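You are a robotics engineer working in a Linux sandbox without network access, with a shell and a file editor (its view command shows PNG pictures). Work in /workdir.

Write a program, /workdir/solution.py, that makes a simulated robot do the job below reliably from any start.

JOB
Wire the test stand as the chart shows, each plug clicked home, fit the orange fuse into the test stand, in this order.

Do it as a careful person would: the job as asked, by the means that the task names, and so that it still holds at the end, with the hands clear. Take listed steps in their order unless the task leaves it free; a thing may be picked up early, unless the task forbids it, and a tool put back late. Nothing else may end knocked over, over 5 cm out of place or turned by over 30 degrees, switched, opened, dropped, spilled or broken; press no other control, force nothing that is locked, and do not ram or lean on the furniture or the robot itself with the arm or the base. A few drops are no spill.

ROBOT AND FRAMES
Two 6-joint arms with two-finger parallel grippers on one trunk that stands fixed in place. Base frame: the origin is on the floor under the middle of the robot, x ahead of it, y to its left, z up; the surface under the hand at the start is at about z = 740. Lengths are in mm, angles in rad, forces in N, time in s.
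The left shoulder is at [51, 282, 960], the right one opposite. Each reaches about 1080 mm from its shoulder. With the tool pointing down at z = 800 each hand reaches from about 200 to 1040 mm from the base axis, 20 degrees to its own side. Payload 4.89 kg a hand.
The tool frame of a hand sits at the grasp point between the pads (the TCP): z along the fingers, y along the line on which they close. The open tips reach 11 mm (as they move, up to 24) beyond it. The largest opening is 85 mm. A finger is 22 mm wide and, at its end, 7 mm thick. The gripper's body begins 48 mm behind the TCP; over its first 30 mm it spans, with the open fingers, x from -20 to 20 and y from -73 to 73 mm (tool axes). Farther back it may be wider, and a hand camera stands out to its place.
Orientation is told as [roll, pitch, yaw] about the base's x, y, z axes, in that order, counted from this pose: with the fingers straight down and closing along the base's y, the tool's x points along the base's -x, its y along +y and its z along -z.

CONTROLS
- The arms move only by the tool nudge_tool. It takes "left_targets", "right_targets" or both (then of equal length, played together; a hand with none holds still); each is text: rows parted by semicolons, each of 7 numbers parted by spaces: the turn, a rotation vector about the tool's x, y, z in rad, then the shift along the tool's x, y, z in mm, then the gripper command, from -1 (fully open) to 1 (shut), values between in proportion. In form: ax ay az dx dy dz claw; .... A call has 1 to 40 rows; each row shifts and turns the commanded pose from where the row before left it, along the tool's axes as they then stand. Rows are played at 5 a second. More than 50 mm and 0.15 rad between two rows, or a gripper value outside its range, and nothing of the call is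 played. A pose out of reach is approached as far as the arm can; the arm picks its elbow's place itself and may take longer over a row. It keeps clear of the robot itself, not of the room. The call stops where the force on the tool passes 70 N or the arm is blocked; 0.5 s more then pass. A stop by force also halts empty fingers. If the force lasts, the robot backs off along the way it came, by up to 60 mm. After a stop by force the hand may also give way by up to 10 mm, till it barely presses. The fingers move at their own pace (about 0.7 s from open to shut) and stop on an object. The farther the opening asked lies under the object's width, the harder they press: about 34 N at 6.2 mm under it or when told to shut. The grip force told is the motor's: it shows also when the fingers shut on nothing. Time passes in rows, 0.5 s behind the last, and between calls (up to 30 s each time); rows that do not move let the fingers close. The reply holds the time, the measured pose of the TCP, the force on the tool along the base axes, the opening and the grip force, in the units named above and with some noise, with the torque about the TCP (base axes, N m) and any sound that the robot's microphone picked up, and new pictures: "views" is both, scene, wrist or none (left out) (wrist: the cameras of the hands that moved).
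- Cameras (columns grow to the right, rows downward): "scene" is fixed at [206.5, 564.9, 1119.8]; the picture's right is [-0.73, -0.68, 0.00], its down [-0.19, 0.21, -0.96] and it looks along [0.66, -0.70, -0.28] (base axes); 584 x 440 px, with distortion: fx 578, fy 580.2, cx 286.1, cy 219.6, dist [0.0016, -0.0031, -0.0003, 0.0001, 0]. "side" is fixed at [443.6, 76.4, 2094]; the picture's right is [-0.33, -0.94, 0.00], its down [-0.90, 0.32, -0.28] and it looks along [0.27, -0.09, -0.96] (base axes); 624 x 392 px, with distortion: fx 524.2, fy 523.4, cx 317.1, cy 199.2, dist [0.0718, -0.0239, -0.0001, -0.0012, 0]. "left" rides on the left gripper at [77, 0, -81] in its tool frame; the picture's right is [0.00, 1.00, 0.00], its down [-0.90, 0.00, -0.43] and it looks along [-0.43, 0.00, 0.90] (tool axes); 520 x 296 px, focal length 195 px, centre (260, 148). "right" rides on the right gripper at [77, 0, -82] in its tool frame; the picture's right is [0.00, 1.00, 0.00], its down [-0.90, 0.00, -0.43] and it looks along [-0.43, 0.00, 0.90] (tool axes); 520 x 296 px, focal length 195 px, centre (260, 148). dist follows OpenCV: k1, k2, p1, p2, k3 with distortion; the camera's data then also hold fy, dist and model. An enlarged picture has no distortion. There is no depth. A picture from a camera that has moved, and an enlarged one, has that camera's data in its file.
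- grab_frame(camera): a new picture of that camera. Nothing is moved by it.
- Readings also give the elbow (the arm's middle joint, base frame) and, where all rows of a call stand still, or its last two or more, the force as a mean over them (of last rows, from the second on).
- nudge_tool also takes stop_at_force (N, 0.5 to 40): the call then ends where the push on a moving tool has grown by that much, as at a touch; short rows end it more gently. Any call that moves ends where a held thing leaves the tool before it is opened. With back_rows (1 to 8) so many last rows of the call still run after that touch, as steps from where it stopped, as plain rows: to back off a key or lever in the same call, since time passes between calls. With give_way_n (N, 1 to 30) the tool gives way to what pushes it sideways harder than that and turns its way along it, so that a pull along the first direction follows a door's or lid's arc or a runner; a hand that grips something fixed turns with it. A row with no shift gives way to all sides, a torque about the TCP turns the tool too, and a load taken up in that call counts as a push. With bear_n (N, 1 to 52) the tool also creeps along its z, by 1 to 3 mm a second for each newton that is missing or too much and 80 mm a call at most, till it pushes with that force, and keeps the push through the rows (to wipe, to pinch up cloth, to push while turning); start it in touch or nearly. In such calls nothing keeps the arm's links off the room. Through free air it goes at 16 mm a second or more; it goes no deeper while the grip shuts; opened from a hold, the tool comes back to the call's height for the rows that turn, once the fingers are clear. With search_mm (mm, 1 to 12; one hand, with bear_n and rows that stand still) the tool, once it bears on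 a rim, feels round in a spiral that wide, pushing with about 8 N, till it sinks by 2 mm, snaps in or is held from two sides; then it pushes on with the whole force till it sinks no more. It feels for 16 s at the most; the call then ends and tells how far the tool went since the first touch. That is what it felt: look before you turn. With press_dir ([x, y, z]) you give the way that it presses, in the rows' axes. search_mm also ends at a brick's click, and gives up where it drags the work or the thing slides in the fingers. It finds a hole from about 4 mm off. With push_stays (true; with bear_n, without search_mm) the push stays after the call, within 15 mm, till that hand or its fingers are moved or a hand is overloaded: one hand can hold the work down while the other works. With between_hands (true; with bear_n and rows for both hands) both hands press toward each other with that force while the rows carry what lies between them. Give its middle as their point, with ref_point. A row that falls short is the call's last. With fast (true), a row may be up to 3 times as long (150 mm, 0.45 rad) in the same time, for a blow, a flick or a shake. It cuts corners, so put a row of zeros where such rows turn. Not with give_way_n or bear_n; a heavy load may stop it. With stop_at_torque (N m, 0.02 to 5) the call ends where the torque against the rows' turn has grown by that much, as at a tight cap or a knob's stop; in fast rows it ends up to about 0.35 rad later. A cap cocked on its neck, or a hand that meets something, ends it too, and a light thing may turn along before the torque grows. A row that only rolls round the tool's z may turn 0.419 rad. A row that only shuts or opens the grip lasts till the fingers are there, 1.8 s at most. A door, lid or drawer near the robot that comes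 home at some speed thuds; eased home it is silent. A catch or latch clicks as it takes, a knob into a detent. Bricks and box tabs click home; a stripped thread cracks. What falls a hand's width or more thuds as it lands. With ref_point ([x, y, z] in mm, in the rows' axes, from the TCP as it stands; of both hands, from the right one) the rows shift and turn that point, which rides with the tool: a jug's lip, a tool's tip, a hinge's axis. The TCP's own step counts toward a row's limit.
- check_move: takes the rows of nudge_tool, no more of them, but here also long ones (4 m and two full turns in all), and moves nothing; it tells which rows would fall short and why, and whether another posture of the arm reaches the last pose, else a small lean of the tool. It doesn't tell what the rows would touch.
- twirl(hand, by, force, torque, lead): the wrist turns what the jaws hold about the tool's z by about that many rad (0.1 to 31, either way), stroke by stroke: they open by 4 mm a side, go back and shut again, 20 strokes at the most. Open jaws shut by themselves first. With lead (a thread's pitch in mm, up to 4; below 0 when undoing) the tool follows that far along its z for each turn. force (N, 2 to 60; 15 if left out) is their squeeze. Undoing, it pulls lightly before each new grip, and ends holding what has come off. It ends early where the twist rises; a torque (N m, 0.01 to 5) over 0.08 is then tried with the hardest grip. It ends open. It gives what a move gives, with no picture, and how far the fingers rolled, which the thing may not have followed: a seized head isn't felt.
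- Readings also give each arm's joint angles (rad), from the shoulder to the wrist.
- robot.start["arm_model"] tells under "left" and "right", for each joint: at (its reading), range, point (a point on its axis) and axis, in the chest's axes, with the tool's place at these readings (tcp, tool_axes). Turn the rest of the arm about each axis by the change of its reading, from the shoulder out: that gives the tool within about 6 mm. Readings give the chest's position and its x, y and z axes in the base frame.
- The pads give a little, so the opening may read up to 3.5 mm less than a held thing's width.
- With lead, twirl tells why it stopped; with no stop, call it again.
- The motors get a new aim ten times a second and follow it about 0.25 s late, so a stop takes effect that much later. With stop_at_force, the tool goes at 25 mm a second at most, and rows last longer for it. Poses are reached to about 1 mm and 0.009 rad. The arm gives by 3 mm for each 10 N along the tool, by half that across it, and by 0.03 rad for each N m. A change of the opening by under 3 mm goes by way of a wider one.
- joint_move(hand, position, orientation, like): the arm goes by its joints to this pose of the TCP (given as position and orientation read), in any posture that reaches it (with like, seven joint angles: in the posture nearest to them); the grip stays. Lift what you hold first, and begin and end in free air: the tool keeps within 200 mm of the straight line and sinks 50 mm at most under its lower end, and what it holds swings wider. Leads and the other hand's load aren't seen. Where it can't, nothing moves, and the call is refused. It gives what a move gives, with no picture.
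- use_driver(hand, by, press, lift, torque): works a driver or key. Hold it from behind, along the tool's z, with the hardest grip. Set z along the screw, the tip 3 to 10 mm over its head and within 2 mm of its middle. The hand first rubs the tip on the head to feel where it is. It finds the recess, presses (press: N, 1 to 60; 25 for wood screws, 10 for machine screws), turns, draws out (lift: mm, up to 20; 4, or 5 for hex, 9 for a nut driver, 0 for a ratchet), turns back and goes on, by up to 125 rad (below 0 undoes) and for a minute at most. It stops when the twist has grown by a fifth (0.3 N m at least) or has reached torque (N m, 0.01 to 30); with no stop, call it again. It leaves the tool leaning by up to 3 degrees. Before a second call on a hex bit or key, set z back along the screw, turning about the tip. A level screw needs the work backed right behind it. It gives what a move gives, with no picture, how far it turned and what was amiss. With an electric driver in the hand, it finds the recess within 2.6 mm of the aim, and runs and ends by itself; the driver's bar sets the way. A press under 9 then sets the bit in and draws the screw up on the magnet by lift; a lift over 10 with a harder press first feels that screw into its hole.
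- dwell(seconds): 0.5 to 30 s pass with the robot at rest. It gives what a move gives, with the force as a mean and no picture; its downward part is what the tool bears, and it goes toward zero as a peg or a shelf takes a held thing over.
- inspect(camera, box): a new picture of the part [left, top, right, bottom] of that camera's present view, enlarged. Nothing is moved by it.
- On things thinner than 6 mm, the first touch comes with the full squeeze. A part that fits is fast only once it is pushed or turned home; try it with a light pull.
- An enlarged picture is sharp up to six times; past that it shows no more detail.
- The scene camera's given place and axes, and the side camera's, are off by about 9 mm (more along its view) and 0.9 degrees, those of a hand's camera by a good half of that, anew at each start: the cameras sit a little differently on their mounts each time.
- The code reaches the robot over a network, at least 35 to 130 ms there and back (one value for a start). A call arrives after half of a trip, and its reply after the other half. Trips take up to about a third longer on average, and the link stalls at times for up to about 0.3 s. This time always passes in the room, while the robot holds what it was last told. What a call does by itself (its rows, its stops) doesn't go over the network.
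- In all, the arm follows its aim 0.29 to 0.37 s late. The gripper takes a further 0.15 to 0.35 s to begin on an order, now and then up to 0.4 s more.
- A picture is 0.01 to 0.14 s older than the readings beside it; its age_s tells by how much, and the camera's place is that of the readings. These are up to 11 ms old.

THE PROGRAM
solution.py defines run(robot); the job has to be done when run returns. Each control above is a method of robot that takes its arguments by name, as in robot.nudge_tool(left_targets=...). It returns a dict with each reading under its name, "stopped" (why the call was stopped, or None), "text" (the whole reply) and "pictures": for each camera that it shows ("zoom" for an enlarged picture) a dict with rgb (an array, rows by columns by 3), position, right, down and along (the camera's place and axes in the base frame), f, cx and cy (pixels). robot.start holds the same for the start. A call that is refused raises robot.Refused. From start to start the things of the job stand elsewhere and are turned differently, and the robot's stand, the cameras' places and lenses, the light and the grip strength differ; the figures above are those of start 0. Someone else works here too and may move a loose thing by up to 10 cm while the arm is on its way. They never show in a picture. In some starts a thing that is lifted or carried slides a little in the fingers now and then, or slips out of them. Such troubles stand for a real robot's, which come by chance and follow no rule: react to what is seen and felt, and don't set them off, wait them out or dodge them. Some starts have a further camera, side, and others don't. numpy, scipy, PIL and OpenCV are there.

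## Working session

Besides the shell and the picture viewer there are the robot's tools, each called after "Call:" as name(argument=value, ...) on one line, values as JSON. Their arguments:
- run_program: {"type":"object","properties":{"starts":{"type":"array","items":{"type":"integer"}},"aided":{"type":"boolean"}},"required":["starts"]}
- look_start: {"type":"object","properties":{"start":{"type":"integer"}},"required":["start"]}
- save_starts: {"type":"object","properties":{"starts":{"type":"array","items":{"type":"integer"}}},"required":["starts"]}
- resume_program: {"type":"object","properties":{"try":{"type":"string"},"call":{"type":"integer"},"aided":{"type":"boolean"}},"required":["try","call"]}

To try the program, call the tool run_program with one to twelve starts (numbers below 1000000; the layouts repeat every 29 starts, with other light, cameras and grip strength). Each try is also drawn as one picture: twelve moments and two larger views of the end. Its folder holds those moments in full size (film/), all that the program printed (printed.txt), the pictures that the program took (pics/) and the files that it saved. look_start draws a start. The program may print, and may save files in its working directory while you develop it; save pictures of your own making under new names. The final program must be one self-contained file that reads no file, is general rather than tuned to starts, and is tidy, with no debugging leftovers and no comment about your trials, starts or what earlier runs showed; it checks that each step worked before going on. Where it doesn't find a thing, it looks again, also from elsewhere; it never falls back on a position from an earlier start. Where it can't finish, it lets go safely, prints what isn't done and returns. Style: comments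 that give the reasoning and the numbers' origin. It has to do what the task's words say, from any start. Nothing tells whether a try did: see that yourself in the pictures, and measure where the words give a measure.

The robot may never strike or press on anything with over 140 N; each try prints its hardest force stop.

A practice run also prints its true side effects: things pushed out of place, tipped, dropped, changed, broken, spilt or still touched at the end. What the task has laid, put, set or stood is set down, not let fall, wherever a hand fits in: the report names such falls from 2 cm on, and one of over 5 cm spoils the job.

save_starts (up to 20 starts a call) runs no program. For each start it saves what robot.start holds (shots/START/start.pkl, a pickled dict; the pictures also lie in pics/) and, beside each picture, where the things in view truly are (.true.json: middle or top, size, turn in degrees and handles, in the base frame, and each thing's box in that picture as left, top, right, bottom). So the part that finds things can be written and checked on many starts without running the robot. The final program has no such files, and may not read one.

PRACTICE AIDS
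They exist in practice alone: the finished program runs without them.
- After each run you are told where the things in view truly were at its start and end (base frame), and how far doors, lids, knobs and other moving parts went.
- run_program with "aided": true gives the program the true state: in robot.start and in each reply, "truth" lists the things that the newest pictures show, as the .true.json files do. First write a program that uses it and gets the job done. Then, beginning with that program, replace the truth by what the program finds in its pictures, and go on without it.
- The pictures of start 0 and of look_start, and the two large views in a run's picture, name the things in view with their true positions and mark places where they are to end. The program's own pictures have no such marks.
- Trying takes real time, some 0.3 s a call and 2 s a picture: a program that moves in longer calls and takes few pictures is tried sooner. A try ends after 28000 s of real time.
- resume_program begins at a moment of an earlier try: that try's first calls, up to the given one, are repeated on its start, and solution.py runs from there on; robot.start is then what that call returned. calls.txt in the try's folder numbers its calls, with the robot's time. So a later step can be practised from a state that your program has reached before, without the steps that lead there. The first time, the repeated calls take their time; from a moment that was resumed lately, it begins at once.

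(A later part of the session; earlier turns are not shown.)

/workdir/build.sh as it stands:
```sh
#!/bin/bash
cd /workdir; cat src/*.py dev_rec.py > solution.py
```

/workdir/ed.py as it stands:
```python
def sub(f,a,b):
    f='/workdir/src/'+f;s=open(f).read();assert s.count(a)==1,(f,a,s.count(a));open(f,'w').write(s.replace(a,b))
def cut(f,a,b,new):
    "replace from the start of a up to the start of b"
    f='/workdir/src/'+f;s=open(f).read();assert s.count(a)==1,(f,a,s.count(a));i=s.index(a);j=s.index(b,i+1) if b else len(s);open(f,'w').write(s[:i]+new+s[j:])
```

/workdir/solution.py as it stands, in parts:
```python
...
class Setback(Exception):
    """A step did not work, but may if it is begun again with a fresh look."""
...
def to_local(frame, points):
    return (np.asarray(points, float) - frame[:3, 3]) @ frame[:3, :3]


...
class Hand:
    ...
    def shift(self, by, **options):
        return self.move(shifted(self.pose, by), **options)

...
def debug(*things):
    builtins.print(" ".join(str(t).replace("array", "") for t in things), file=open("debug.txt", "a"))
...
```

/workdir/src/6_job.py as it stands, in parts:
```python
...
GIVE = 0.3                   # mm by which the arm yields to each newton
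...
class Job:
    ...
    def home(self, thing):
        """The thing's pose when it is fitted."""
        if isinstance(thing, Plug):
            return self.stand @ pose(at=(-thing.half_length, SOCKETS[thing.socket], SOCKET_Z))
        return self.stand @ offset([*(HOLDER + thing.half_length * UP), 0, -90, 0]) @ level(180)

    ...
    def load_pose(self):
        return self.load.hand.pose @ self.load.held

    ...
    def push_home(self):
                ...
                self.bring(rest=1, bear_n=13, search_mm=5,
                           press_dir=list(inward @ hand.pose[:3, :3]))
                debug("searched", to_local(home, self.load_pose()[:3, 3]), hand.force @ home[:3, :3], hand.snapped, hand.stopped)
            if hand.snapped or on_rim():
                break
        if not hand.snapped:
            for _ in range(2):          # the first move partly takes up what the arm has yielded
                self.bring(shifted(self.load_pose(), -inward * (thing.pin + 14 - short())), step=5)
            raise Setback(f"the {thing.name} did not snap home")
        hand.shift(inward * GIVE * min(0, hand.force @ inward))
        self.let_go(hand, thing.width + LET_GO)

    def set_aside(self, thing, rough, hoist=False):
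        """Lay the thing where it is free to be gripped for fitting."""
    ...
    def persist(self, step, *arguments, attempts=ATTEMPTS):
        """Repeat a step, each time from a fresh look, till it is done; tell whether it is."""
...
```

Call:
run_program(starts=[216,26,70,104,117,121,101,27], aided=true)

```text
start 216: the program ran to its end; ended at 194 s after 100 calls; force stops 0; side effects: none; picture: runs/040_start216/film.png
truly, at the start (base frame, mm): red patch lead middle [729.0, -229.0, 743.0]; red patch plug middle [740.0, -121.0, 746.0], turned 158.0 degrees; red patch plug middle [778.0, -132.0, 746.0], turned -11.0 degrees; blue patch lead middle [758.0, 141.0, 743.0]; blue patch plug middle [728.0, 247.0, 746.0], turned 11.0 degrees; blue patch plug middle [768.0, 251.0, 746.0], turned -177.0 degrees; yellow patch lead middle [704.0, -386.0, 743.0]; yellow patch plug middle [715.0, -278.0, 746.0], turned 146.0 degrees; yellow patch plug middle [754.0, -289.0, 746.0], turned 157.0 degrees; test stand middle [885.0, -106.0, 790.0], turned -89.0 degrees; orange fuse middle [676.0, 241.0, 745.0], turned 135.0 degrees; fuse board middle [899.0, 264.0, 748.0], turned -62.0 degrees
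truly, at the end (base frame, mm): red patch lead middle [729.0, -229.0, 743.0]; red patch plug middle [740.0, -121.0, 746.0], turned 158.0 degrees; red patch plug middle [778.0, -132.0, 746.0], turned -11.0 degrees; blue patch lead middle [758.0, 141.0, 743.0]; blue patch plug middle [728.0, 247.0, 746.0], turned 11.0 degrees; blue patch plug middle [768.0, 251.0, 746.0], turned -177.0 degrees; yellow patch lead middle [704.0, -386.0, 743.0]; yellow patch plug middle [715.0, -278.0, 746.0], turned 146.0 degrees; yellow patch plug middle [754.0, -289.0, 746.0], turned 157.0 degrees; test stand middle [885.0, -106.0, 790.0], turned -89.0 degrees
Not done: no plug is in the socket OUT.
Not done: no plug is in the socket POWER.
Not done: no plug is in the socket SERVO.
Not done: no plug is in the socket SIGNAL.
Not done: no plug is in the socket MOTOR.
Not done: no plug is in the socket IN.
Not done: the orange fuse is not fitted.
real 218 cpu 6

start 26: the program ran to its end; ended at 191 s after 100 calls; force stops 0; side effects: none; picture: runs/040_start26/film.png
truly, at the start (base frame, mm): red patch lead middle [790.0, -185.0, 743.0]; red patch plug middle [726.0, -97.0, 746.0], turned 27.0 degrees; red patch plug middle [762.0, -79.0, 746.0], turned -157.0 degrees; blue patch lead middle [777.0, 155.0, 743.0]; blue patch plug middle [712.0, 244.0, 746.0], turned -155.0 degrees; blue patch plug middle [747.0, 262.0, 746.0], turned -152.0 degrees; yellow patch lead middle [796.0, -394.0, 743.0]; yellow patch plug middle [742.0, -300.0, 746.0], turned 20.0 degrees; yellow patch plug middle [780.0, -287.0, 746.0], turned -162.0 degrees; test stand middle [900.0, -55.0, 790.0], turned -86.0 degrees
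truly, at the end (base frame, mm): red patch lead middle [790.0, -185.0, 743.0]; red patch plug middle [726.0, -97.0, 746.0], turned 27.0 degrees; red patch plug middle [762.0, -79.0, 746.0], turned -157.0 degrees; blue patch lead middle [777.0, 155.0, 743.0]; blue patch plug middle [712.0, 244.0, 746.0], turned -155.0 degrees; blue patch plug middle [747.0, 262.0, 746.0], turned -152.0 degrees; yellow patch lead middle [796.0, -394.0, 743.0]; yellow patch plug middle [742.0, -300.0, 746.0], turned 20.0 degrees; yellow patch plug middle [780.0, -287.0, 746.0], turned -162.0 degrees; test stand middle [900.0, -55.0, 790.0], turned -86.0 degrees
Not done: no plug is in the socket OUT.
Not done: no plug is in the socket POWER.
Not done: no plug is in the socket SERVO.
Not done: no plug is in the socket SIGNAL.
Not done: no plug is in the socket MOTOR.
Not done: no plug is in the socket IN.
Not done: the orange fuse is not fitted.
real 214 cpu 6

start 70: the program ran to its end; ended at 637 s after 333 calls; force stops 0; side effects: none; picture: runs/040_start70/film.png
truly, at the start (base frame, mm): red patch lead middle [808.0, -123.0, 743.0]; red patch plug middle [721.0, -27.0, 746.0], turned -151.0 degrees; red patch plug middle [868.0, -15.0, 746.0], turned -10.0 degrees; blue patch lead middle [813.0, 72.0, 744.0]; blue patch plug middle [777.0, 178.0, 746.0], turned -173.0 degrees; blue patch plug middle [817.0, 184.0, 746.0], turned -173.0 degrees; yellow patch lead middle [790.0, -370.0, 743.0]; yellow patch plug middle [808.0, -263.0, 746.0], turned 138.0 degrees; yellow patch plug middle [845.0, -277.0, 746.0], turned 152.0 degrees; test stand middle [948.0, -105.0, 790.0], turned -87.0 degrees
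truly, at the end (base frame, mm): red patch lead middle [808.0, -123.0, 743.0]; red patch plug middle [721.0, -27.0, 746.0], turned -151.0 degrees; red patch plug middle [868.0, -15.0, 746.0], turned -10.0 degrees; blue patch lead middle [813.0, 72.0, 744.0]; blue patch plug middle [777.0, 178.0, 746.0], turned -173.0 degrees; blue patch plug middle [817.0, 184.0, 746.0], turned -172.0 degrees; yellow patch lead middle [790.0, -370.0, 743.0]; yellow patch plug middle [808.0, -263.0, 746.0], turned 138.0 degrees; yellow patch plug middle [845.0, -277.0, 746.0], turned 152.0 degrees; test stand middle [948.0, -105.0, 790.0], turned -87.0 degrees
Not done: no plug is in the socket OUT.
Not done: no plug is in the socket POWER.
Not done: no plug is in the socket SERVO.
Not done: no plug is in the socket SIGNAL.
Not done: no plug is in the socket MOTOR.
Not done: no plug is in the socket IN.
Not done: the orange fuse is not fitted.
real 630 cpu 25

start 104: the program ran to its end; ended at 190 s after 100 calls; force stops 0; side effects: none; picture: runs/040_start104/film.png
truly, at the start (base frame, mm): red patch lead middle [755.0, -213.0, 744.0]; red patch plug middle [715.0, -111.0, 746.0], turned -170.0 degrees; red patch plug middle [754.0, -103.0, 746.0], turned -169.0 degrees; blue patch lead middle [743.0, 133.0, 743.0]; blue patch plug middle [727.0, 243.0, 746.0], turned 4.0 degrees; blue patch plug middle [767.0, 241.0, 746.0], turned 176.0 degrees; yellow patch lead middle [734.0, -393.0, 743.0]; yellow patch plug middle [733.0, -284.0, 746.0], turned -14.0 degrees; yellow patch plug middle [803.0, -300.0, 746.0], turned 154.0 degrees; test stand middle [890.0, -121.0, 790.0], turned -89.0 degrees; orange fuse middle [723.0, 299.0, 745.0],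 turned 128.0 degrees
truly, at the end (base frame, mm): red patch lead middle [755.0, -213.0, 744.0]; red patch plug middle [715.0, -111.0, 746.0], turned -170.0 degrees; red patch plug middle [754.0, -103.0, 746.0], turned -169.0 degrees; blue patch lead middle [743.0, 133.0, 743.0]; blue patch plug middle [727.0, 243.0, 746.0], turned 4.0 degrees; blue patch plug middle [767.0, 241.0, 746.0], turned 176.0 degrees; yellow patch lead middle [734.0, -393.0, 743.0]; yellow patch plug middle [733.0, -284.0, 746.0], turned -14.0 degrees; yellow patch plug middle [803.0, -300.0, 746.0], turned 154.0 degrees; test stand middle [890.0, -121.0, 790.0], turned -89.0 degrees
Not done: no plug is in the socket OUT.
Not done: no plug is in the socket POWER.
Not done: no plug is in the socket SERVO.
Not done: no plug is in the socket SIGNAL.
Not done: no plug is in the socket MOTOR.
Not done: no plug is in the socket IN.
Not done: the orange fuse is not fitted.
real 224 cpu 6

start 117: the program ran to its end; ended at 259 s after 135 calls; force stops 0; side effects: none; picture: runs/040_start117/film.png
truly, at the start (base frame, mm): red patch lead middle [806.0, -51.0, 743.0]; red patch plug middle [760.0, 47.0, 746.0], turned -164.0 degrees; red patch plug middle [798.0, 59.0, 746.0], turned -161.0 degrees; blue patch lead middle [796.0, 168.0, 743.0]; blue patch plug middle [768.0, 275.0, 746.0], turned 6.0 degrees; blue patch plug middle [808.0, 278.0, 746.0], turned -177.0 degrees; yellow patch lead middle [796.0, -405.0, 743.0]; yellow patch plug middle [762.0, -301.0, 746.0], turned 166.0 degrees; yellow patch plug middle [801.0, -296.0, 746.0], turned 180.0 degrees; test stand middle [896.0, -35.0, 790.0], turned -91.0 degrees; orange fuse middle [859.0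, 344.0, 745.0], turned 125.0 degrees
truly, at the end (base frame, mm): red patch lead middle [806.0, -51.0, 743.0]; red patch plug middle [760.0, 47.0, 746.0], turned -164.0 degrees; red patch plug middle [798.0, 59.0, 746.0], turned -161.0 degrees; blue patch lead middle [796.0, 168.0, 743.0]; blue patch plug middle [768.0, 275.0, 746.0], turned 6.0 degrees; blue patch plug middle [808.0, 278.0, 746.0], turned -177.0 degrees; yellow patch lead middle [796.0, -405.0, 743.0]; yellow patch plug middle [762.0, -301.0, 746.0], turned 166.0 degrees; yellow patch plug middle [801.0, -296.0, 746.0], turned 180.0 degrees; test stand middle [896.0, -35.0, 790.0], turned -91.0 degrees
Not done: no plug is in the socket OUT.
Not done: no plug is in the socket POWER.
Not done: no plug is in the socket SERVO.
Not done: no plug is in the socket SIGNAL.
Not done: no plug is in the socket MOTOR.
Not done: no plug is in the socket IN.
Not done: the orange fuse is not fitted.
real 282 cpu 9

start 121: the program ran to its end; ended at 193 s after 99 calls; force stops 0; side effects: none; picture: runs/040_start121/film.png
truly, at the start (base frame, mm): red patch lead middle [696.0, -30.0, 743.0]; red patch plug middle [720.0, 77.0, 746.0], turned 153.0 degrees; red patch plug middle [756.0, 61.0, 746.0], turned -18.0 degrees; blue patch lead middle [730.0, 246.0, 743.0]; blue patch plug middle [776.0, 346.0, 746.0], turned -30.0 degrees; blue patch plug middle [809.0, 323.0, 746.0], turned 143.0 degrees; yellow patch lead middle [781.0, -284.0, 743.0]; yellow patch plug middle [747.0, -181.0, 746.0], turned 165.0 degrees; yellow patch plug middle [786.0, -176.0, 746.0], turned 180.0 degrees; test stand middle [904.0, 8.0, 790.0], turned -95.0 degrees
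truly, at the end (base frame, mm): red patch lead middle [696.0, -30.0, 743.0]; red patch plug middle [720.0, 77.0, 746.0], turned 153.0 degrees; red patch plug middle [756.0, 61.0, 746.0], turned -18.0 degrees; blue patch lead middle [730.0, 246.0, 743.0]; blue patch plug middle [776.0, 346.0, 746.0], turned -30.0 degrees; blue patch plug middle [809.0, 323.0, 746.0], turned 143.0 degrees; yellow patch lead middle [781.0, -284.0, 743.0]; yellow patch plug middle [747.0, -181.0, 746.0], turned 165.0 degrees; yellow patch plug middle [786.0, -176.0, 746.0], turned 180.0 degrees; test stand middle [904.0, 8.0, 790.0], turned -95.0 degrees
Not done: no plug is in the socket OUT.
Not done: no plug is in the socket POWER.
Not done: no plug is in the socket SERVO.
Not done: no plug is in the socket SIGNAL.
Not done: no plug is in the socket MOTOR.
Not done: no plug is in the socket IN.
Not done: the orange fuse is not fitted.
real 214 cpu 6

start 101: the program ran to its end; ended at 196 s after 100 calls; force stops 0; side effects: none; picture: runs/040_start101/film.png
truly, at the start (base frame, mm): red patch lead middle [717.0, -145.0, 743.0]; red patch plug middle [727.0, -36.0, 746.0], turned 160.0 degrees; red patch plug middle [766.0, -47.0, 746.0], turned -11.0 degrees; blue patch lead middle [779.0, 210.0, 743.0]; blue patch plug middle [774.0, 321.0, 746.0], turned -2.0 degrees; blue patch plug middle [813.0, 316.0, 746.0], turned 170.0 degrees; yellow patch lead middle [757.0, -364.0, 743.0]; yellow patch plug middle [729.0, -259.0, 746.0], turned 166.0 degrees; yellow patch plug middle [769.0, -256.0, 746.0], turned 176.0 degrees; test stand middle [908.0, -96.0, 790.0], turned -93.0 degrees; orange fuse middle [632.0, 290.0, 745.0], turned -73.0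 degrees
truly, at the end (base frame, mm): red patch lead middle [717.0, -145.0, 743.0]; red patch plug middle [727.0, -36.0, 746.0], turned 160.0 degrees; red patch plug middle [766.0, -47.0, 746.0], turned -11.0 degrees; blue patch lead middle [779.0, 210.0, 743.0]; blue patch plug middle [774.0, 321.0, 746.0], turned -2.0 degrees; blue patch plug middle [813.0, 316.0, 746.0], turned 170.0 degrees; yellow patch lead middle [757.0, -364.0, 743.0]; yellow patch plug middle [729.0, -259.0, 746.0], turned 166.0 degrees; yellow patch plug middle [769.0, -256.0, 746.0], turned 176.0 degrees; test stand middle [908.0, -96.0, 790.0], turned -93.0 degrees
Not done: no plug is in the socket OUT.
Not done: no plug is in the socket POWER.
Not done: no plug is in the socket SERVO.
Not done: no plug is in the socket SIGNAL.
Not done: no plug is in the socket MOTOR.
Not done: no plug is in the socket IN.
Not done: the orange fuse is not fitted.
real 223 cpu 6

start 27: the program ran to its end; ended at 301 s after 151 calls; force stops 0; side effects: none; picture: runs/040_start27/film.png
truly, at the start (base frame, mm): red patch lead middle [777.0, -212.0, 743.0]; red patch plug middle [740.0, -107.0, 746.0], turned -178.0 degrees; red patch plug middle [780.0, -104.0, 746.0], turned 20.0 degrees; blue patch lead middle [779.0, 117.0, 743.0]; blue patch plug middle [752.0, 224.0, 746.0], turned 5.0 degrees; blue patch plug middle [792.0, 226.0, 746.0], turned -178.0 degrees; yellow patch lead middle [713.0, -354.0, 743.0]; yellow patch plug middle [706.0, -245.0, 746.0], turned 3.0 degrees; yellow patch plug middle [745.0, -251.0, 746.0], turned -6.0 degrees; test stand middle [900.0, -31.0, 790.0], turned -94.0 degrees
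truly, at the end (base frame, mm): red patch lead middle [777.0, -212.0, 743.0]; red patch plug middle [740.0, -107.0, 746.0], turned -178.0 degrees; red patch plug middle [780.0, -104.0, 746.0], turned 20.0 degrees; blue patch lead middle [779.0, 117.0, 743.0]; blue patch plug middle [752.0, 224.0, 746.0], turned 5.0 degrees; blue patch plug middle [792.0, 226.0, 746.0], turned -178.0 degrees; yellow patch lead middle [713.0, -354.0, 743.0]; yellow patch plug middle [706.0, -245.0, 746.0], turned 3.0 degrees; yellow patch plug middle [745.0, -251.0, 746.0], turned -6.0 degrees; test stand middle [900.0, -31.0, 790.0], turned -94.0 degrees
Not done: no plug is in the socket OUT.
Not done: no plug is in the socket POWER.
Not done: no plug is in the socket SERVO.
Not done: no plug is in the socket SIGNAL.
Not done: no plug is in the socket MOTOR.
Not done: no plug is in the socket IN.
Not done: the orange fuse is not fitted.
real 337 cpu 10
```

```bash
cd /workdir && for d in runs/040_start*; do echo == $d; grep -E '^(GAP|pushed|searched|SETBACK|stopped)' $d/debug.txt | cut -c1-190; done
```

```text
== runs/040_start101
pushed [-4.28 -1.11  1.01] [-12.6   -2.73   1.27] False
pushed [ 1.92 -0.8   0.68] [-18.2   -2.17   0.53] True
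GAP first [-0.09  0.22  0.  ] 1.0
GAP pull 0.2999999999999545 [ 0.7  3.7 -5.3] False
GAP pulled [-0.55  0.29  0.  ] 1.0
GAP push -0.20000000000004547 [-1.6  4.4 11.6] False
GAP pushed [-0.55  0.49  0.  ] 1.0
== runs/040_start104
pushed [-3.73 -0.87  0.98] [-10.5   -0.71   1.19] False
pushed [ 0.36 -0.91  0.85] [-17.4   -0.71   1.09] True
GAP first [-0.24  0.05  0.  ] 1.0
GAP pull 0.20000000000004547 [-0.8  2.2 -3.8] False
GAP pulled [-0.11  0.11  0.  ] 1.0
GAP push -0.1999999999999318 [-1.3  4.9 10.9] False
GAP pushed [-0.38  0.21  0.  ] 1.0
== runs/040_start117
stopped stopped in row 38 (left hand): the held thing left the tool; the commanded pose is now the measured one 0.0 (([-100.6,  471.6,   55.2]), ([115.8,   1.1,   0.1]))
SETBACK the orange fuse slipped out of the fingers
pushed [-4.43  0.18  0.44] [-12.2   -0.08   1.  ] False
pushed [-0.39  0.47  0.37] [-23.7    0.79   3.78] True
GAP first [ 0.03 -0.56  0.  ] 0.99
GAP pull 0.39999999999997726 [-1.1 -0.1 -9.8] False
GAP pulled [-0.28 -0.65  0.  ] 1.0
GAP push -0.40000000000009095 [-4.3 -4.3 12.4] False
GAP pushed [-0.7 -0.8  0. ] 1.0
== runs/040_start121
pushed [-2.97  0.2   0.94] [-1.3   3.78 -1.54] False
pushed [-2.77  0.25  0.97] [-13.2    2.68   0.76] False
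pushed [0.59 0.24 0.68] [-24.6    4.64   0.19] True
GAP first [-0.28 -0.3   0.  ] 1.0
GAP pull 0.2999999999999545 [-1.7 -1.  -5.7] False
GAP pulled [-0.56 -0.4   0.  ] 1.0
GAP push -0.3000000000000682 [-1.9 -0.8 12.3] False
GAP pushed [-0.12 -0.39  0.  ] 1.0
== runs/040_start216
pushed [-3.58 -0.45  0.44] [-11.2   -0.52   0.99] False
pushed [-0.14 -0.45  0.88] [-22.3   -1.14   1.98] True
GAP first [-0.29  0.34  0.  ] 1.0
GAP pull 0.20000000000004547 [-1.6  0.  -9.8] False
GAP pulled [-0.41  0.24  0.  ] 1.0
GAP push -0.20000000000004547 [-1.7  4.1 11.1] False
GAP pushed [-0.42  0.36  0.  ] 1.0
== runs/040_start26
pushed [-2.72 -0.07 -0.69] [ 2.1  -0.32 -1.03] False
pushed [-1.73  0.05 -0.55] [-9.1  -0.86  0.73] True
GAP first [-0.78 -0.19  0.  ] 1.0
GAP pull 0.2999999999999545 [ 0.1 -0.2 -4.9] False
GAP pulled [-0.69 -0.19  0.  ] 1.0
GAP push -0.7000000000000455 [-0.4  1.3 11.7] False
GAP pushed [-0.14  0.45  0.  ] 1.0
== runs/040_start27
pushed [-8.2   0.46 -0.03] [-2.7   0.17 -0.41] False
searched [-3.97 -0.46  3.72] [-1.9  -0.72 -0.24] False stopped in row 1 (left hand): it sank and bears again, or is held from two sides; the commanded pose is now the measured one
pushed [-1.42 -0.3   4.02] [-12.2   -1.5    1.33] True
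GAP first [-0.15 -0.28  0.  ] 0.97
GAP pull 0.20000000000004547 [-1.5  2.5 -6.2] False
GAP pulled [-0.34 -0.75  0.  ] 0.97
GAP push -0.3000000000000682 [-0.4  0.3 10.2] False
GAP pushed [-0.64 -0.59  0.  ] 0.95
== runs/040_start70
stopped False 0.0 (([-128.9,  494.5,   53.8]), ([-180. ,    1.9,    0. ]))
SETBACK the orange fuse slipped out of the fingers
stopped stopped in row 22 (left hand): the held thing left the tool; the commanded pose is now the measured one 0.0 (([ 32.3, 205. , 139.3]), ([179.7,  82.7,   0.7]))
SETBACK the orange fuse slipped out of the fingers
stopped stopped in row 22 (left hand): the held thing left the tool; the commanded pose is now the measured one 0.0 (([  2.6, 379.7,  55.2]), ([56.1,  1. , -0.2]))
SETBACK the orange fuse slipped out of the fingers
stopped stopped in row 24 (left hand): the held thing left the tool; the commanded pose is now the measured one 0.0 (([-63.8, 438.9,  54.5]), ([-90.3,   0.8,   0.3]))
SETBACK the orange fuse slipped out of the fingers
stopped stopped in row 21 (left hand): the held thing left the tool; the commanded pose is now the measured one 0.2 (([-11.2, 262.2, 119.1]), ([147.4,  61.1,   0.3]))
SETBACK the orange fuse slipped out of the fingers
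stopped stopped in row 22 (left hand): the held thing left the tool; the commanded pose is now the measured one 0.3 (([-103.6,  464.6,   54.5]), ([156.8,   1.2,  -0.1]))
SETBACK the orange fuse slipped out of the fingers
pushed [-5.83  0.44  0.32] [-4.    0.69  0.23] False
searched [-0.59 -1.61 -7.11] [-2.   -0.52  0.38] False stopped in row 1 (left hand): it sank and bears again, or is held from two sides; the commanded pose is now the measured one
pushed [-0.64 -1.82 -7.1 ] [-12.5   -5.02   2.68] False
pushed [-0.54 -1.92 -6.92] [-23.5   -8.83   5.02] False
SETBACK the orange fuse did not snap home
pushed [-3.21  0.29  0.21] [-12.5    0.79   2.44] True
GAP first [-0.73 -0.52  0.  ] 0.99
GAP pull 0.20000000000004547 [ 1.7 -4.2 -6.9] False
GAP pulled [-0.7  -0.54 -0.  ] 1.0
GAP push -0.20000000000004547 [-2.2  0.3 11.7] False
GAP pushed [-0.83 -0.46  0.  ] 1.0
```

```bash
cd /workdir && python3 - <<'E'
from ed import *
sub('6_job.py',"""            raise Setback(f"the {thing.name} did not snap home")
""","""            raise Setback(f"the {thing.name} did not snap home")
        if isinstance(thing, Fuse):     # it snaps up to 1.5 mm short of the bottom; 20 N seat it
            hand.shift(inward * GIVE * max(0, 20 + hand.force @ inward), step=1.5, rest=2)
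            debug("pushed on", to_local(home, self.load_pose()[:3, 3]), hand.force @ home[:3, :3])
""")
E
cat > seat2.txt <<'E'

def _do(self):
    self.persist(self.get_bearings)
    self.persist(self.fit_fuse,attempts=15)
    self.board_place=None
    self.open_sockets=lambda:[]
Job.do=_do
E
./build.sh; cat seat2.txt >> solution.py; python3 -m py_compile solution.py
```

```text
(no output)
```

Call:
run_program(starts=[216,26,73,104,117,121,101,27,33,54,18,148], aided=true)

```text
start 216: the program ran to its end; ended at 155 s after 79 calls; force stops 0; side effects: none; picture: runs/041_start216/film.png
truly, at the start (base frame, mm): red patch lead middle [729.0, -229.0, 743.0]; red patch plug middle [740.0, -121.0, 746.0], turned 158.0 degrees; red patch plug middle [778.0, -132.0, 746.0], turned -11.0 degrees; blue patch lead middle [758.0, 141.0, 743.0]; blue patch plug middle [728.0, 247.0, 746.0], turned 11.0 degrees; blue patch plug middle [768.0, 251.0, 746.0], turned -177.0 degrees; yellow patch lead middle [704.0, -386.0, 743.0]; yellow patch plug middle [715.0, -278.0, 746.0], turned 146.0 degrees; yellow patch plug middle [754.0, -289.0, 746.0], turned 157.0 degrees; test stand middle [885.0, -106.0, 790.0], turned -89.0 degrees; orange fuse middle [676.0, 241.0, 745.0], turned 135.0 degrees; fuse board middle [899.0, 264.0, 748.0], turned -62.0 degrees
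truly, at the end (base frame, mm): red patch lead middle [729.0, -229.0, 743.0]; red patch plug middle [740.0, -121.0, 746.0], turned 158.0 degrees; red patch plug middle [778.0, -132.0, 746.0], turned -11.0 degrees; blue patch lead middle [758.0, 141.0, 743.0]; blue patch plug middle [728.0, 247.0, 746.0], turned 11.0 degrees; blue patch plug middle [768.0, 251.0, 746.0], turned -177.0 degrees; yellow patch lead middle [704.0, -386.0, 743.0]; yellow patch plug middle [715.0, -278.0, 746.0], turned 146.0 degrees; yellow patch plug middle [754.0, -289.0, 746.0], turned 157.0 degrees; test stand middle [885.0, -106.0, 790.0], turned -89.0 degrees
real 215 cpu 5

start 26: the program ran to its end; ended at 152 s after 78 calls; force stops 0; side effects: none; picture: runs/041_start26/film.png
truly, at the start (base frame, mm): red patch lead middle [790.0, -185.0, 743.0]; red patch plug middle [726.0, -97.0, 746.0], turned 27.0 degrees; red patch plug middle [762.0, -79.0, 746.0], turned -157.0 degrees; blue patch lead middle [777.0, 155.0, 743.0]; blue patch plug middle [712.0, 244.0, 746.0], turned -155.0 degrees; blue patch plug middle [747.0, 262.0, 746.0], turned -152.0 degrees; yellow patch lead middle [796.0, -394.0, 743.0]; yellow patch plug middle [742.0, -300.0, 746.0], turned 20.0 degrees; yellow patch plug middle [780.0, -287.0, 746.0], turned -162.0 degrees; test stand middle [900.0, -55.0, 790.0], turned -86.0 degrees
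truly, at the end (base frame, mm): red patch lead middle [790.0, -185.0, 743.0]; red patch plug middle [726.0, -97.0, 746.0], turned 27.0 degrees; red patch plug middle [762.0, -79.0, 746.0], turned -157.0 degrees; blue patch lead middle [777.0, 155.0, 743.0]; blue patch plug middle [712.0, 244.0, 746.0], turned -155.0 degrees; blue patch plug middle [747.0, 262.0, 746.0], turned -152.0 degrees; yellow patch lead middle [796.0, -394.0, 743.0]; yellow patch plug middle [742.0, -300.0, 746.0], turned 20.0 degrees; yellow patch plug middle [780.0, -287.0, 746.0], turned -162.0 degrees; test stand middle [900.0, -55.0, 790.0], turned -86.0 degrees
real 211 cpu 5

start 73: the program ran to its end; ended at 151 s after 79 calls; force stops 0; side effects: none; picture: runs/041_start73/film.png
truly, at the start (base frame, mm): red patch lead middle [800.0, -145.0, 743.0]; red patch plug middle [766.0, -41.0, 746.0], turned -177.0 degrees; red patch plug middle [806.0, -36.0, 746.0], turned 12.0 degrees; blue patch lead middle [730.0, 218.0, 743.0]; blue patch plug middle [723.0, 329.0, 746.0], turned -1.0 degrees; blue patch plug middle [763.0, 324.0, 746.0], turned 171.0 degrees; yellow patch lead middle [840.0, -373.0, 743.0]; yellow patch plug middle [765.0, -294.0, 746.0], turned -170.0 degrees; yellow patch plug middle [799.0, -272.0, 746.0], turned -155.0 degrees; test stand middle [913.0, -59.0, 790.0], turned -91.0 degrees
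truly, at the end (base frame, mm): red patch lead middle [800.0, -145.0, 743.0]; red patch plug middle [766.0, -41.0, 746.0], turned -177.0 degrees; red patch plug middle [806.0, -36.0, 746.0], turned 12.0 degrees; blue patch lead middle [730.0, 218.0, 743.0]; blue patch plug middle [723.0, 329.0, 746.0], turned -1.0 degrees; blue patch plug middle [763.0, 324.0, 746.0], turned 171.0 degrees; yellow patch lead middle [840.0, -373.0, 743.0]; yellow patch plug middle [765.0, -294.0, 746.0], turned -170.0 degrees; yellow patch plug middle [799.0, -272.0, 746.0], turned -155.0 degrees; test stand middle [913.0, -59.0, 790.0], turned -91.0 degrees
real 212 cpu 5

start 104: the program ran to its end; ended at 152 s after 79 calls; force stops 0; side effects: none; picture: runs/041_start104/film.png
truly, at the start (base frame, mm): red patch lead middle [755.0, -213.0, 744.0]; red patch plug middle [715.0, -111.0, 746.0], turned -170.0 degrees; red patch plug middle [754.0, -103.0, 746.0], turned -169.0 degrees; blue patch lead middle [743.0, 133.0, 743.0]; blue patch plug middle [727.0, 243.0, 746.0], turned 4.0 degrees; blue patch plug middle [767.0, 241.0, 746.0], turned 176.0 degrees; yellow patch lead middle [734.0, -393.0, 743.0]; yellow patch plug middle [733.0, -284.0, 746.0], turned -14.0 degrees; yellow patch plug middle [803.0, -300.0, 746.0], turned 154.0 degrees; test stand middle [890.0, -121.0, 790.0], turned -89.0 degrees; orange fuse middle [723.0, 299.0, 745.0], turned 128.0 degrees
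truly, at the end (base frame, mm): red patch lead middle [755.0, -213.0, 744.0]; red patch plug middle [715.0, -111.0, 746.0], turned -170.0 degrees; red patch plug middle [754.0, -103.0, 746.0], turned -169.0 degrees; blue patch lead middle [743.0, 133.0, 743.0]; blue patch plug middle [727.0, 243.0, 746.0], turned 4.0 degrees; blue patch plug middle [767.0, 241.0, 746.0], turned 176.0 degrees; yellow patch lead middle [734.0, -393.0, 743.0]; yellow patch plug middle [733.0, -284.0, 746.0], turned -14.0 degrees; yellow patch plug middle [803.0, -300.0, 746.0], turned 154.0 degrees; test stand middle [890.0, -121.0, 790.0], turned -89.0 degrees
real 214 cpu 5

start 117: the program ran to its end; ended at 214 s after 108 calls; force stops 0; side effects: none; picture: runs/041_start117/film.png
truly, at the start (base frame, mm): red patch lead middle [806.0, -51.0, 743.0]; red patch plug middle [760.0, 47.0, 746.0], turned -164.0 degrees; red patch plug middle [798.0, 59.0, 746.0], turned -161.0 degrees; blue patch lead middle [796.0, 168.0, 743.0]; blue patch plug middle [768.0, 275.0, 746.0], turned 6.0 degrees; blue patch plug middle [808.0, 278.0, 746.0], turned -177.0 degrees; yellow patch lead middle [796.0, -405.0, 743.0]; yellow patch plug middle [762.0, -301.0, 746.0], turned 166.0 degrees; yellow patch plug middle [801.0, -296.0, 746.0], turned 180.0 degrees; test stand middle [896.0, -35.0, 790.0], turned -91.0 degrees; orange fuse middle [859.0, 344.0, 745.0], turned 125.0 degrees
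truly, at the end (base frame, mm): red patch lead middle [806.0, -51.0, 743.0]; red patch plug middle [760.0, 47.0, 746.0], turned -164.0 degrees; red patch plug middle [798.0, 59.0, 746.0], turned -161.0 degrees; blue patch lead middle [796.0, 168.0, 743.0]; blue patch plug middle [768.0, 275.0, 746.0], turned 6.0 degrees; blue patch plug middle [808.0, 278.0, 746.0], turned -177.0 degrees; yellow patch lead middle [796.0, -405.0, 743.0]; yellow patch plug middle [762.0, -301.0, 746.0], turned 166.0 degrees; yellow patch plug middle [801.0, -296.0, 746.0], turned 180.0 degrees; test stand middle [896.0, -35.0, 790.0], turned -91.0 degrees
real 277 cpu 7

start 121: the program ran to its end; ended at 154 s after 77 calls; force stops 0; side effects: none; picture: runs/041_start121/film.png
truly, at the start (base frame, mm): red patch lead middle [696.0, -30.0, 743.0]; red patch plug middle [720.0, 77.0, 746.0], turned 153.0 degrees; red patch plug middle [756.0, 61.0, 746.0], turned -18.0 degrees; blue patch lead middle [730.0, 246.0, 743.0]; blue patch plug middle [776.0, 346.0, 746.0], turned -30.0 degrees; blue patch plug middle [809.0, 323.0, 746.0], turned 143.0 degrees; yellow patch lead middle [781.0, -284.0, 743.0]; yellow patch plug middle [747.0, -181.0, 746.0], turned 165.0 degrees; yellow patch plug middle [786.0, -176.0, 746.0], turned 180.0 degrees; test stand middle [904.0, 8.0, 790.0], turned -95.0 degrees
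truly, at the end (base frame, mm): red patch lead middle [696.0, -30.0, 743.0]; red patch plug middle [720.0, 77.0, 746.0], turned 153.0 degrees; red patch plug middle [756.0, 61.0, 746.0], turned -18.0 degrees; blue patch lead middle [730.0, 246.0, 743.0]; blue patch plug middle [776.0, 346.0, 746.0], turned -30.0 degrees; blue patch plug middle [809.0, 323.0, 746.0], turned 143.0 degrees; yellow patch lead middle [781.0, -284.0, 743.0]; yellow patch plug middle [747.0, -181.0, 746.0], turned 165.0 degrees; yellow patch plug middle [786.0, -176.0, 746.0], turned 180.0 degrees; test stand middle [904.0, 8.0, 790.0], turned -95.0 degrees
real 216 cpu 5

start 101: the program ran to its end; ended at 157 s after 78 calls; force stops 0; side effects: none; picture: runs/041_start101/film.png
truly, at the start (base frame, mm): red patch lead middle [717.0, -145.0, 743.0]; red patch plug middle [727.0, -36.0, 746.0], turned 160.0 degrees; red patch plug middle [766.0, -47.0, 746.0], turned -11.0 degrees; blue patch lead middle [779.0, 210.0, 743.0]; blue patch plug middle [774.0, 321.0, 746.0], turned -2.0 degrees; blue patch plug middle [813.0, 316.0, 746.0], turned 170.0 degrees; yellow patch lead middle [757.0, -364.0, 743.0]; yellow patch plug middle [729.0, -259.0, 746.0], turned 166.0 degrees; yellow patch plug middle [769.0, -256.0, 746.0], turned 176.0 degrees; test stand middle [908.0, -96.0, 790.0], turned -93.0 degrees; orange fuse middle [632.0, 290.0, 745.0], turned -73.0 degrees
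truly, at the end (base frame, mm): red patch lead middle [717.0, -145.0, 743.0]; red patch plug middle [727.0, -36.0, 746.0], turned 160.0 degrees; red patch plug middle [766.0, -47.0, 746.0], turned -11.0 degrees; blue patch lead middle [779.0, 210.0, 743.0]; blue patch plug middle [774.0, 321.0, 746.0], turned -2.0 degrees; blue patch plug middle [813.0, 316.0, 746.0], turned 170.0 degrees; yellow patch lead middle [757.0, -364.0, 743.0]; yellow patch plug middle [729.0, -259.0, 746.0], turned 166.0 degrees; yellow patch plug middle [769.0, -256.0, 746.0], turned 176.0 degrees; test stand middle [908.0, -96.0, 790.0], turned -93.0 degrees
real 212 cpu 5

start 27: the program ran to its end; ended at 237 s after 121 calls; force stops 0; side effects: none; picture: runs/041_start27/film.png
truly, at the start (base frame, mm): red patch lead middle [777.0, -212.0, 743.0]; red patch plug middle [740.0, -107.0, 746.0], turned -178.0 degrees; red patch plug middle [780.0, -104.0, 746.0], turned 20.0 degrees; blue patch lead middle [779.0, 117.0, 743.0]; blue patch plug middle [752.0, 224.0, 746.0], turned 5.0 degrees; blue patch plug middle [792.0, 226.0, 746.0], turned -178.0 degrees; yellow patch lead middle [713.0, -354.0, 743.0]; yellow patch plug middle [706.0, -245.0, 746.0], turned 3.0 degrees; yellow patch plug middle [745.0, -251.0, 746.0], turned -6.0 degrees; test stand middle [900.0, -31.0, 790.0], turned -94.0 degrees
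truly, at the end (base frame, mm): red patch lead middle [777.0, -212.0, 743.0]; red patch plug middle [740.0, -107.0, 746.0], turned -178.0 degrees; red patch plug middle [780.0, -104.0, 746.0], turned 20.0 degrees; blue patch lead middle [779.0, 117.0, 743.0]; blue patch plug middle [752.0, 224.0, 746.0], turned 5.0 degrees; blue patch plug middle [792.0, 226.0, 746.0], turned -178.0 degrees; yellow patch lead middle [713.0, -354.0, 743.0]; yellow patch plug middle [706.0, -245.0, 746.0], turned 3.0 degrees; yellow patch plug middle [745.0, -251.0, 746.0], turned -6.0 degrees; test stand middle [900.0, -31.0, 790.0], turned -94.0 degrees
real 322 cpu 9

start 33: the program ran to its end; ended at 205 s after 107 calls; force stops 0; side effects: none; picture: runs/041_start33/film.png
truly, at the start (base frame, mm): red patch lead middle [729.0, -109.0, 743.0]; red patch plug middle [742.0, -1.0, 746.0], turned 158.0 degrees; red patch plug middle [780.0, -13.0, 746.0], turned -13.0 degrees; blue patch lead middle [803.0, 244.0, 743.0]; blue patch plug middle [750.0, 341.0, 746.0], turned 24.0 degrees; blue patch plug middle [788.0, 353.0, 746.0], turned -164.0 degrees; yellow patch lead middle [722.0, -307.0, 743.0]; yellow patch plug middle [748.0, -202.0, 746.0], turned 137.0 degrees; yellow patch plug middle [784.0, -218.0, 746.0], turned 147.0 degrees; test stand middle [901.0, -35.0, 790.0], turned -92.0 degrees; orange fuse middle [741.0, 50.0, 745.0], turned 96.0 degrees
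truly, at the end (base frame, mm): red patch lead middle [729.0, -109.0, 743.0]; red patch plug middle [742.0, -1.0, 746.0], turned 158.0 degrees; red patch plug middle [780.0, -13.0, 746.0], turned -13.0 degrees; blue patch lead middle [803.0, 244.0, 743.0]; blue patch plug middle [750.0, 341.0, 746.0], turned 24.0 degrees; blue patch plug middle [788.0, 353.0, 746.0], turned -164.0 degrees; yellow patch lead middle [722.0, -307.0, 743.0]; yellow patch plug middle [748.0, -202.0, 746.0], turned 137.0 degrees; yellow patch plug middle [784.0, -218.0, 746.0], turned 147.0 degrees; test stand middle [901.0, -35.0, 790.0], turned -92.0 degrees
real 296 cpu 7

start 54: the program ran to its end; ended at 350 s after 177 calls; force stops 0; side effects: none; picture: runs/041_start54/film.png
truly, at the start (base frame, mm): red patch lead middle [796.0, -49.0, 743.0]; red patch plug middle [731.0, 42.0, 746.0], turned 26.0 degrees; red patch plug middle [792.0, 62.0, 746.0], turned -166.0 degrees; blue patch lead middle [767.0, 140.0, 744.0]; blue patch plug middle [754.0, 252.0, 746.0], turned -1.0 degrees; blue patch plug middle [794.0, 249.0, 746.0], turned 176.0 degrees; yellow patch lead middle [765.0, -341.0, 743.0]; yellow patch plug middle [762.0, -233.0, 746.0], turned 149.0 degrees; yellow patch plug middle [801.0, -239.0, 746.0], turned 163.0 degrees; test stand middle [904.0, -82.0, 790.0], turned -89.0 degrees; orange fuse middle [814.0, 76.0, 745.0], turned -40.0 degrees; fuse board middle [875.0, 311.0, 748.0], turned -85.0 degrees
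truly, at the end (base frame, mm): red patch lead middle [782.0, -44.0, 743.0]; red patch plug middle [730.0, 43.0, 747.0], turned 19.0 degrees; red patch plug middle [753.0, 66.0, 747.0], turned -161.0 degrees; blue patch lead middle [740.0, 143.0, 743.0]; blue patch plug middle [755.0, 253.0, 747.0], turned -17.0 degrees; blue patch plug middle [794.0, 242.0, 747.0], turned 158.0 degrees; yellow patch lead middle [765.0, -341.0, 743.0]; yellow patch plug middle [762.0, -233.0, 746.0], turned 149.0 degrees; yellow patch plug middle [801.0, -239.0, 746.0], turned 163.0 degrees; test stand middle [904.0, -82.0, 790.0], turned -89.0 degrees
real 428 cpu 17

start 18: the program ran to its end; ended at 147 s after 78 calls; force stops 0; side effects: none; picture: runs/041_start18/film.png
truly, at the start (base frame, mm): red patch lead middle [723.0, -132.0, 743.0]; red patch plug middle [755.0, -27.0, 746.0], turned -25.0 degrees; red patch plug middle [770.0, -41.0, 746.0], turned 165.0 degrees; blue patch lead middle [803.0, 28.0, 745.0]; blue patch plug middle [753.0, 128.0, 746.0], turned -164.0 degrees; blue patch plug middle [791.0, 138.0, 746.0], turned -164.0 degrees; yellow patch lead middle [711.0, -421.0, 743.0]; yellow patch plug middle [741.0, -316.0, 746.0], turned 131.0 degrees; yellow patch plug middle [777.0, -334.0, 746.0], turned 146.0 degrees; test stand middle [910.0, -173.0, 790.0], turned -91.0 degrees; orange fuse middle [702.0, 144.0, 745.0], turned -153.0 degrees
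truly, at the end (base frame, mm): red patch lead middle [723.0, -132.0, 743.0]; red patch plug middle [755.0, -27.0, 746.0], turned -25.0 degrees; red patch plug middle [770.0, -41.0, 746.0], turned 165.0 degrees; blue patch lead middle [803.0, 28.0, 745.0]; blue patch plug middle [753.0, 128.0, 746.0], turned -164.0 degrees; blue patch plug middle [791.0, 138.0, 746.0], turned -164.0 degrees; yellow patch lead middle [711.0, -421.0, 743.0]; yellow patch plug middle [741.0, -316.0, 746.0], turned 131.0 degrees; yellow patch plug middle [777.0, -334.0, 746.0], turned 146.0 degrees; test stand middle [910.0, -173.0, 790.0], turned -91.0 degrees
real 212 cpu 5

start 148: the program ran to its end; ended at 292 s after 148 calls; force stops 0; side effects: none; picture: runs/041_start148/film.png
truly, at the start (base frame, mm): red patch lead middle [744.0, -224.0, 743.0]; red patch plug middle [736.0, -115.0, 746.0], turned -3.0 degrees; red patch plug middle [776.0, -120.0, 746.0], turned 170.0 degrees; blue patch lead middle [824.0, 53.0, 743.0]; blue patch plug middle [778.0, 153.0, 746.0], turned -166.0 degrees; blue patch plug middle [817.0, 164.0, 746.0], turned -163.0 degrees; yellow patch lead middle [811.0, -432.0, 743.0]; yellow patch plug middle [733.0, -356.0, 746.0], turned 38.0 degrees; yellow patch plug middle [766.0, -333.0, 746.0], turned -147.0 degrees; test stand middle [916.0, -163.0, 790.0], turned -91.0 degrees
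truly, at the end (base frame, mm): red patch lead middle [744.0, -224.0, 743.0]; red patch plug middle [736.0, -115.0, 746.0], turned -3.0 degrees; red patch plug middle [776.0, -120.0, 746.0], turned 170.0 degrees; blue patch lead middle [824.0, 53.0, 743.0]; blue patch plug middle [778.0, 153.0, 747.0], turned 22.0 degrees; blue patch plug middle [817.0, 164.0, 747.0], turned -163.0 degrees; yellow patch lead middle [811.0, -432.0, 743.0]; yellow patch plug middle [733.0, -356.0, 746.0], turned 38.0 degrees; yellow patch plug middle [766.0, -333.0, 746.0], turned -147.0 degrees; test stand middle [916.0, -163.0, 790.0], turned -91.0 degrees
real 361 cpu 10
```

```bash
cd /workdir && for d in runs/041_start*; do echo == $d; grep -E '^(gap|pushed|searched|SETBACK)' $d/debug.txt | cut -c1-100; done
```

```text
== runs/041_start101
pushed [-1.58 -1.45 -0.41] [0.6  0.26 2.69] True
pushed on [-1.6  -1.32 -0.05] [-4.5  -0.79 -4.96]
gap orange fuse [-0.35  0.25  0.  ] 1.0 [-0.3 -1.3 -0.2]
== runs/041_start104
pushed [-4.01 -0.77  0.19] [-11.2   -0.93   2.59] False
pushed [-0.02 -0.99  0.47] [-18.2   -0.82   1.59] True
pushed on [ 0.02 -0.87  0.53] [-20.3   -1.52   1.88]
gap orange fuse [-0.29 -0.06  0.  ] 1.0 [ 1.1 -0.6  0.7]
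== runs/041_start117
pushed [-2.96  0.46  0.45] [-10.3    0.25   1.99] False
pushed [0.98 0.54 0.75] [-17.4    0.16   2.3 ] True
pushed on [1.  0.5 0.7] [-19.4   -0.46   1.61]
gap orange fuse [-0.27 -0.38  0.  ] 1.0 [-0.8  0.8  0.6]
== runs/041_start121
pushed [-2.59  0.27  0.54] [-1.5   3.42 -2.21] False
pushed [0.41 0.45 0.45] [-10.7    3.94   2.56] True
pushed on [0.7  0.41 0.6 ] [-14.     5.59   1.91]
gap orange fuse [-0.26 -0.46  0.  ] 1.0 [1.1 1.3 0.5]
== runs/041_start148
pushed [-7.5   0.22  0.41] [-2.   -0.13 -0.9 ] False
searched [-1.15 -1.31 -3.37] [-7.8  -6.04  8.88] False False
pushed [-0.94 -1.6  -2.8 ] [-16.7   -6.61   6.6 ] False
pushed [-0.32 -2.36 -2.75] [-30.4   -8.28  14.55] False
SETBACK the orange fuse did not snap home
pushed [-4.82 -1.56  1.03] [-11.5   -0.78   4.13] False
pushed [ 1.67 -1.18  0.29] [-17.1    1.86   1.85] True
pushed on [ 1.63 -1.13  0.37] [-18.6    1.24   1.36]
gap orange fuse [-0.23 -0.42  0.  ] 1.0 [ 0.3 -0.4  0. ]
== runs/041_start18
pushed [-2.38 -0.67  0.85] [ 3.2  -0.51 -0.29] True
pushed on [-2.38 -0.7   0.99] [-5.7  -2.65  1.77]
gap orange fuse [-1.29  0.04 -0.  ] 1.0 [ 1.6 -1.1  0.5]
== runs/041_start216
pushed [-3.96 -0.42 -0.06] [-12.3   -0.81   0.68] False
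pushed [-0.65 -0.35  0.37] [-24.2   -0.93   1.58] True
pushed on [-0.55 -0.35  0.37] [-23.6   -1.34   1.97]
gap orange fuse [-0.27  0.13  0.  ] 1.0 [ 0.6 -0.9  0.8]
== runs/041_start26
pushed [-2.84 -0.05  0.06] [ 2.6  -2.44  0.42] True
pushed on [-2.64 -0.02  0.26] [-8.4  -3.79  2.32]
gap orange fuse [-1.46  0.25  0.  ] 1.0 [-1.  -0.6  0.5]
== runs/041_start27
pushed [-4.43  0.26  0.38] [-12.9   -1.72   3.55] False
pushed [-0.89  0.11  0.45] [-21.2   -2.09   7.59] True
pushed on [-0.89  0.1   0.35] [-22.5   -0.01   7.22]
gap orange fuse [-0.33 -0.16  0.  ] 0.96 [1.6 0.3 0.2]
== runs/041_start33
pushed [-3.76  0.11  0.33] [-13.6    0.11   3.  ] False
pushed [-0.65  0.02  0.46] [-23.2    0.59   4.98] True
pushed on [-0.55  0.02  0.46] [-22.9    0.18   4.8 ]
gap orange fuse [ 0.03 -0.66  0.  ] 1.0 [0.8 0.9 0.7]
== runs/041_start54
SETBACK the fingers did not close on the orange fuse alone
SETBACK the fingers did not close on the orange fuse alone
SETBACK the orange fuse had to be drawn off the stand first
pushed [-4.19 -0.14  0.3 ] [-1.9   0.56  1.81] False
pushed [-0.77 -0.32  0.29] [-11.8   -2.03   5.85] True
pushed on [-0.72 -0.33  0.4 ] [-16.1   -2.47   3.14]
gap orange fuse [-0.39  0.3   0.  ] 1.0 [ 0.3 -0.2  0.9]
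== runs/041_start73
pushed [-3.26  0.39  0.11] [-12.3    2.18  -1.24] False
pushed [0.38 0.44 0.36] [-21.5    1.5   -0.03] True
pushed on [0.48 0.49 0.36] [-22.3    1.6   -0.13]
gap orange fuse [-0.04 -0.38  0.  ] 1.0 [1.1 1.3 0.3]
```

```bash
cd /workdir && python3 - <<'E'
from ed import *
cut('6_job.py',"        if isinstance(thing, Fuse):     # it snaps up","        hand.shift(inward * GIVE * min(0",
"""        pressing = -hand.force @ inward
        if isinstance(thing, Fuse) and pressing < 16:   # it snaps 1.5 mm above the slot's bottom
            hand.shift(12 * inward, step=1, stop_at_force=20 - pressing)
            debug("pushed on", to_local(home, self.load_pose()[:3, 3]), hand.force @ home[:3, :3], bool(hand.stopped))
""")
E
./build.sh; cat seat2.txt >> solution.py; python3 -m py_compile solution.py
```

```text
(no output)
```

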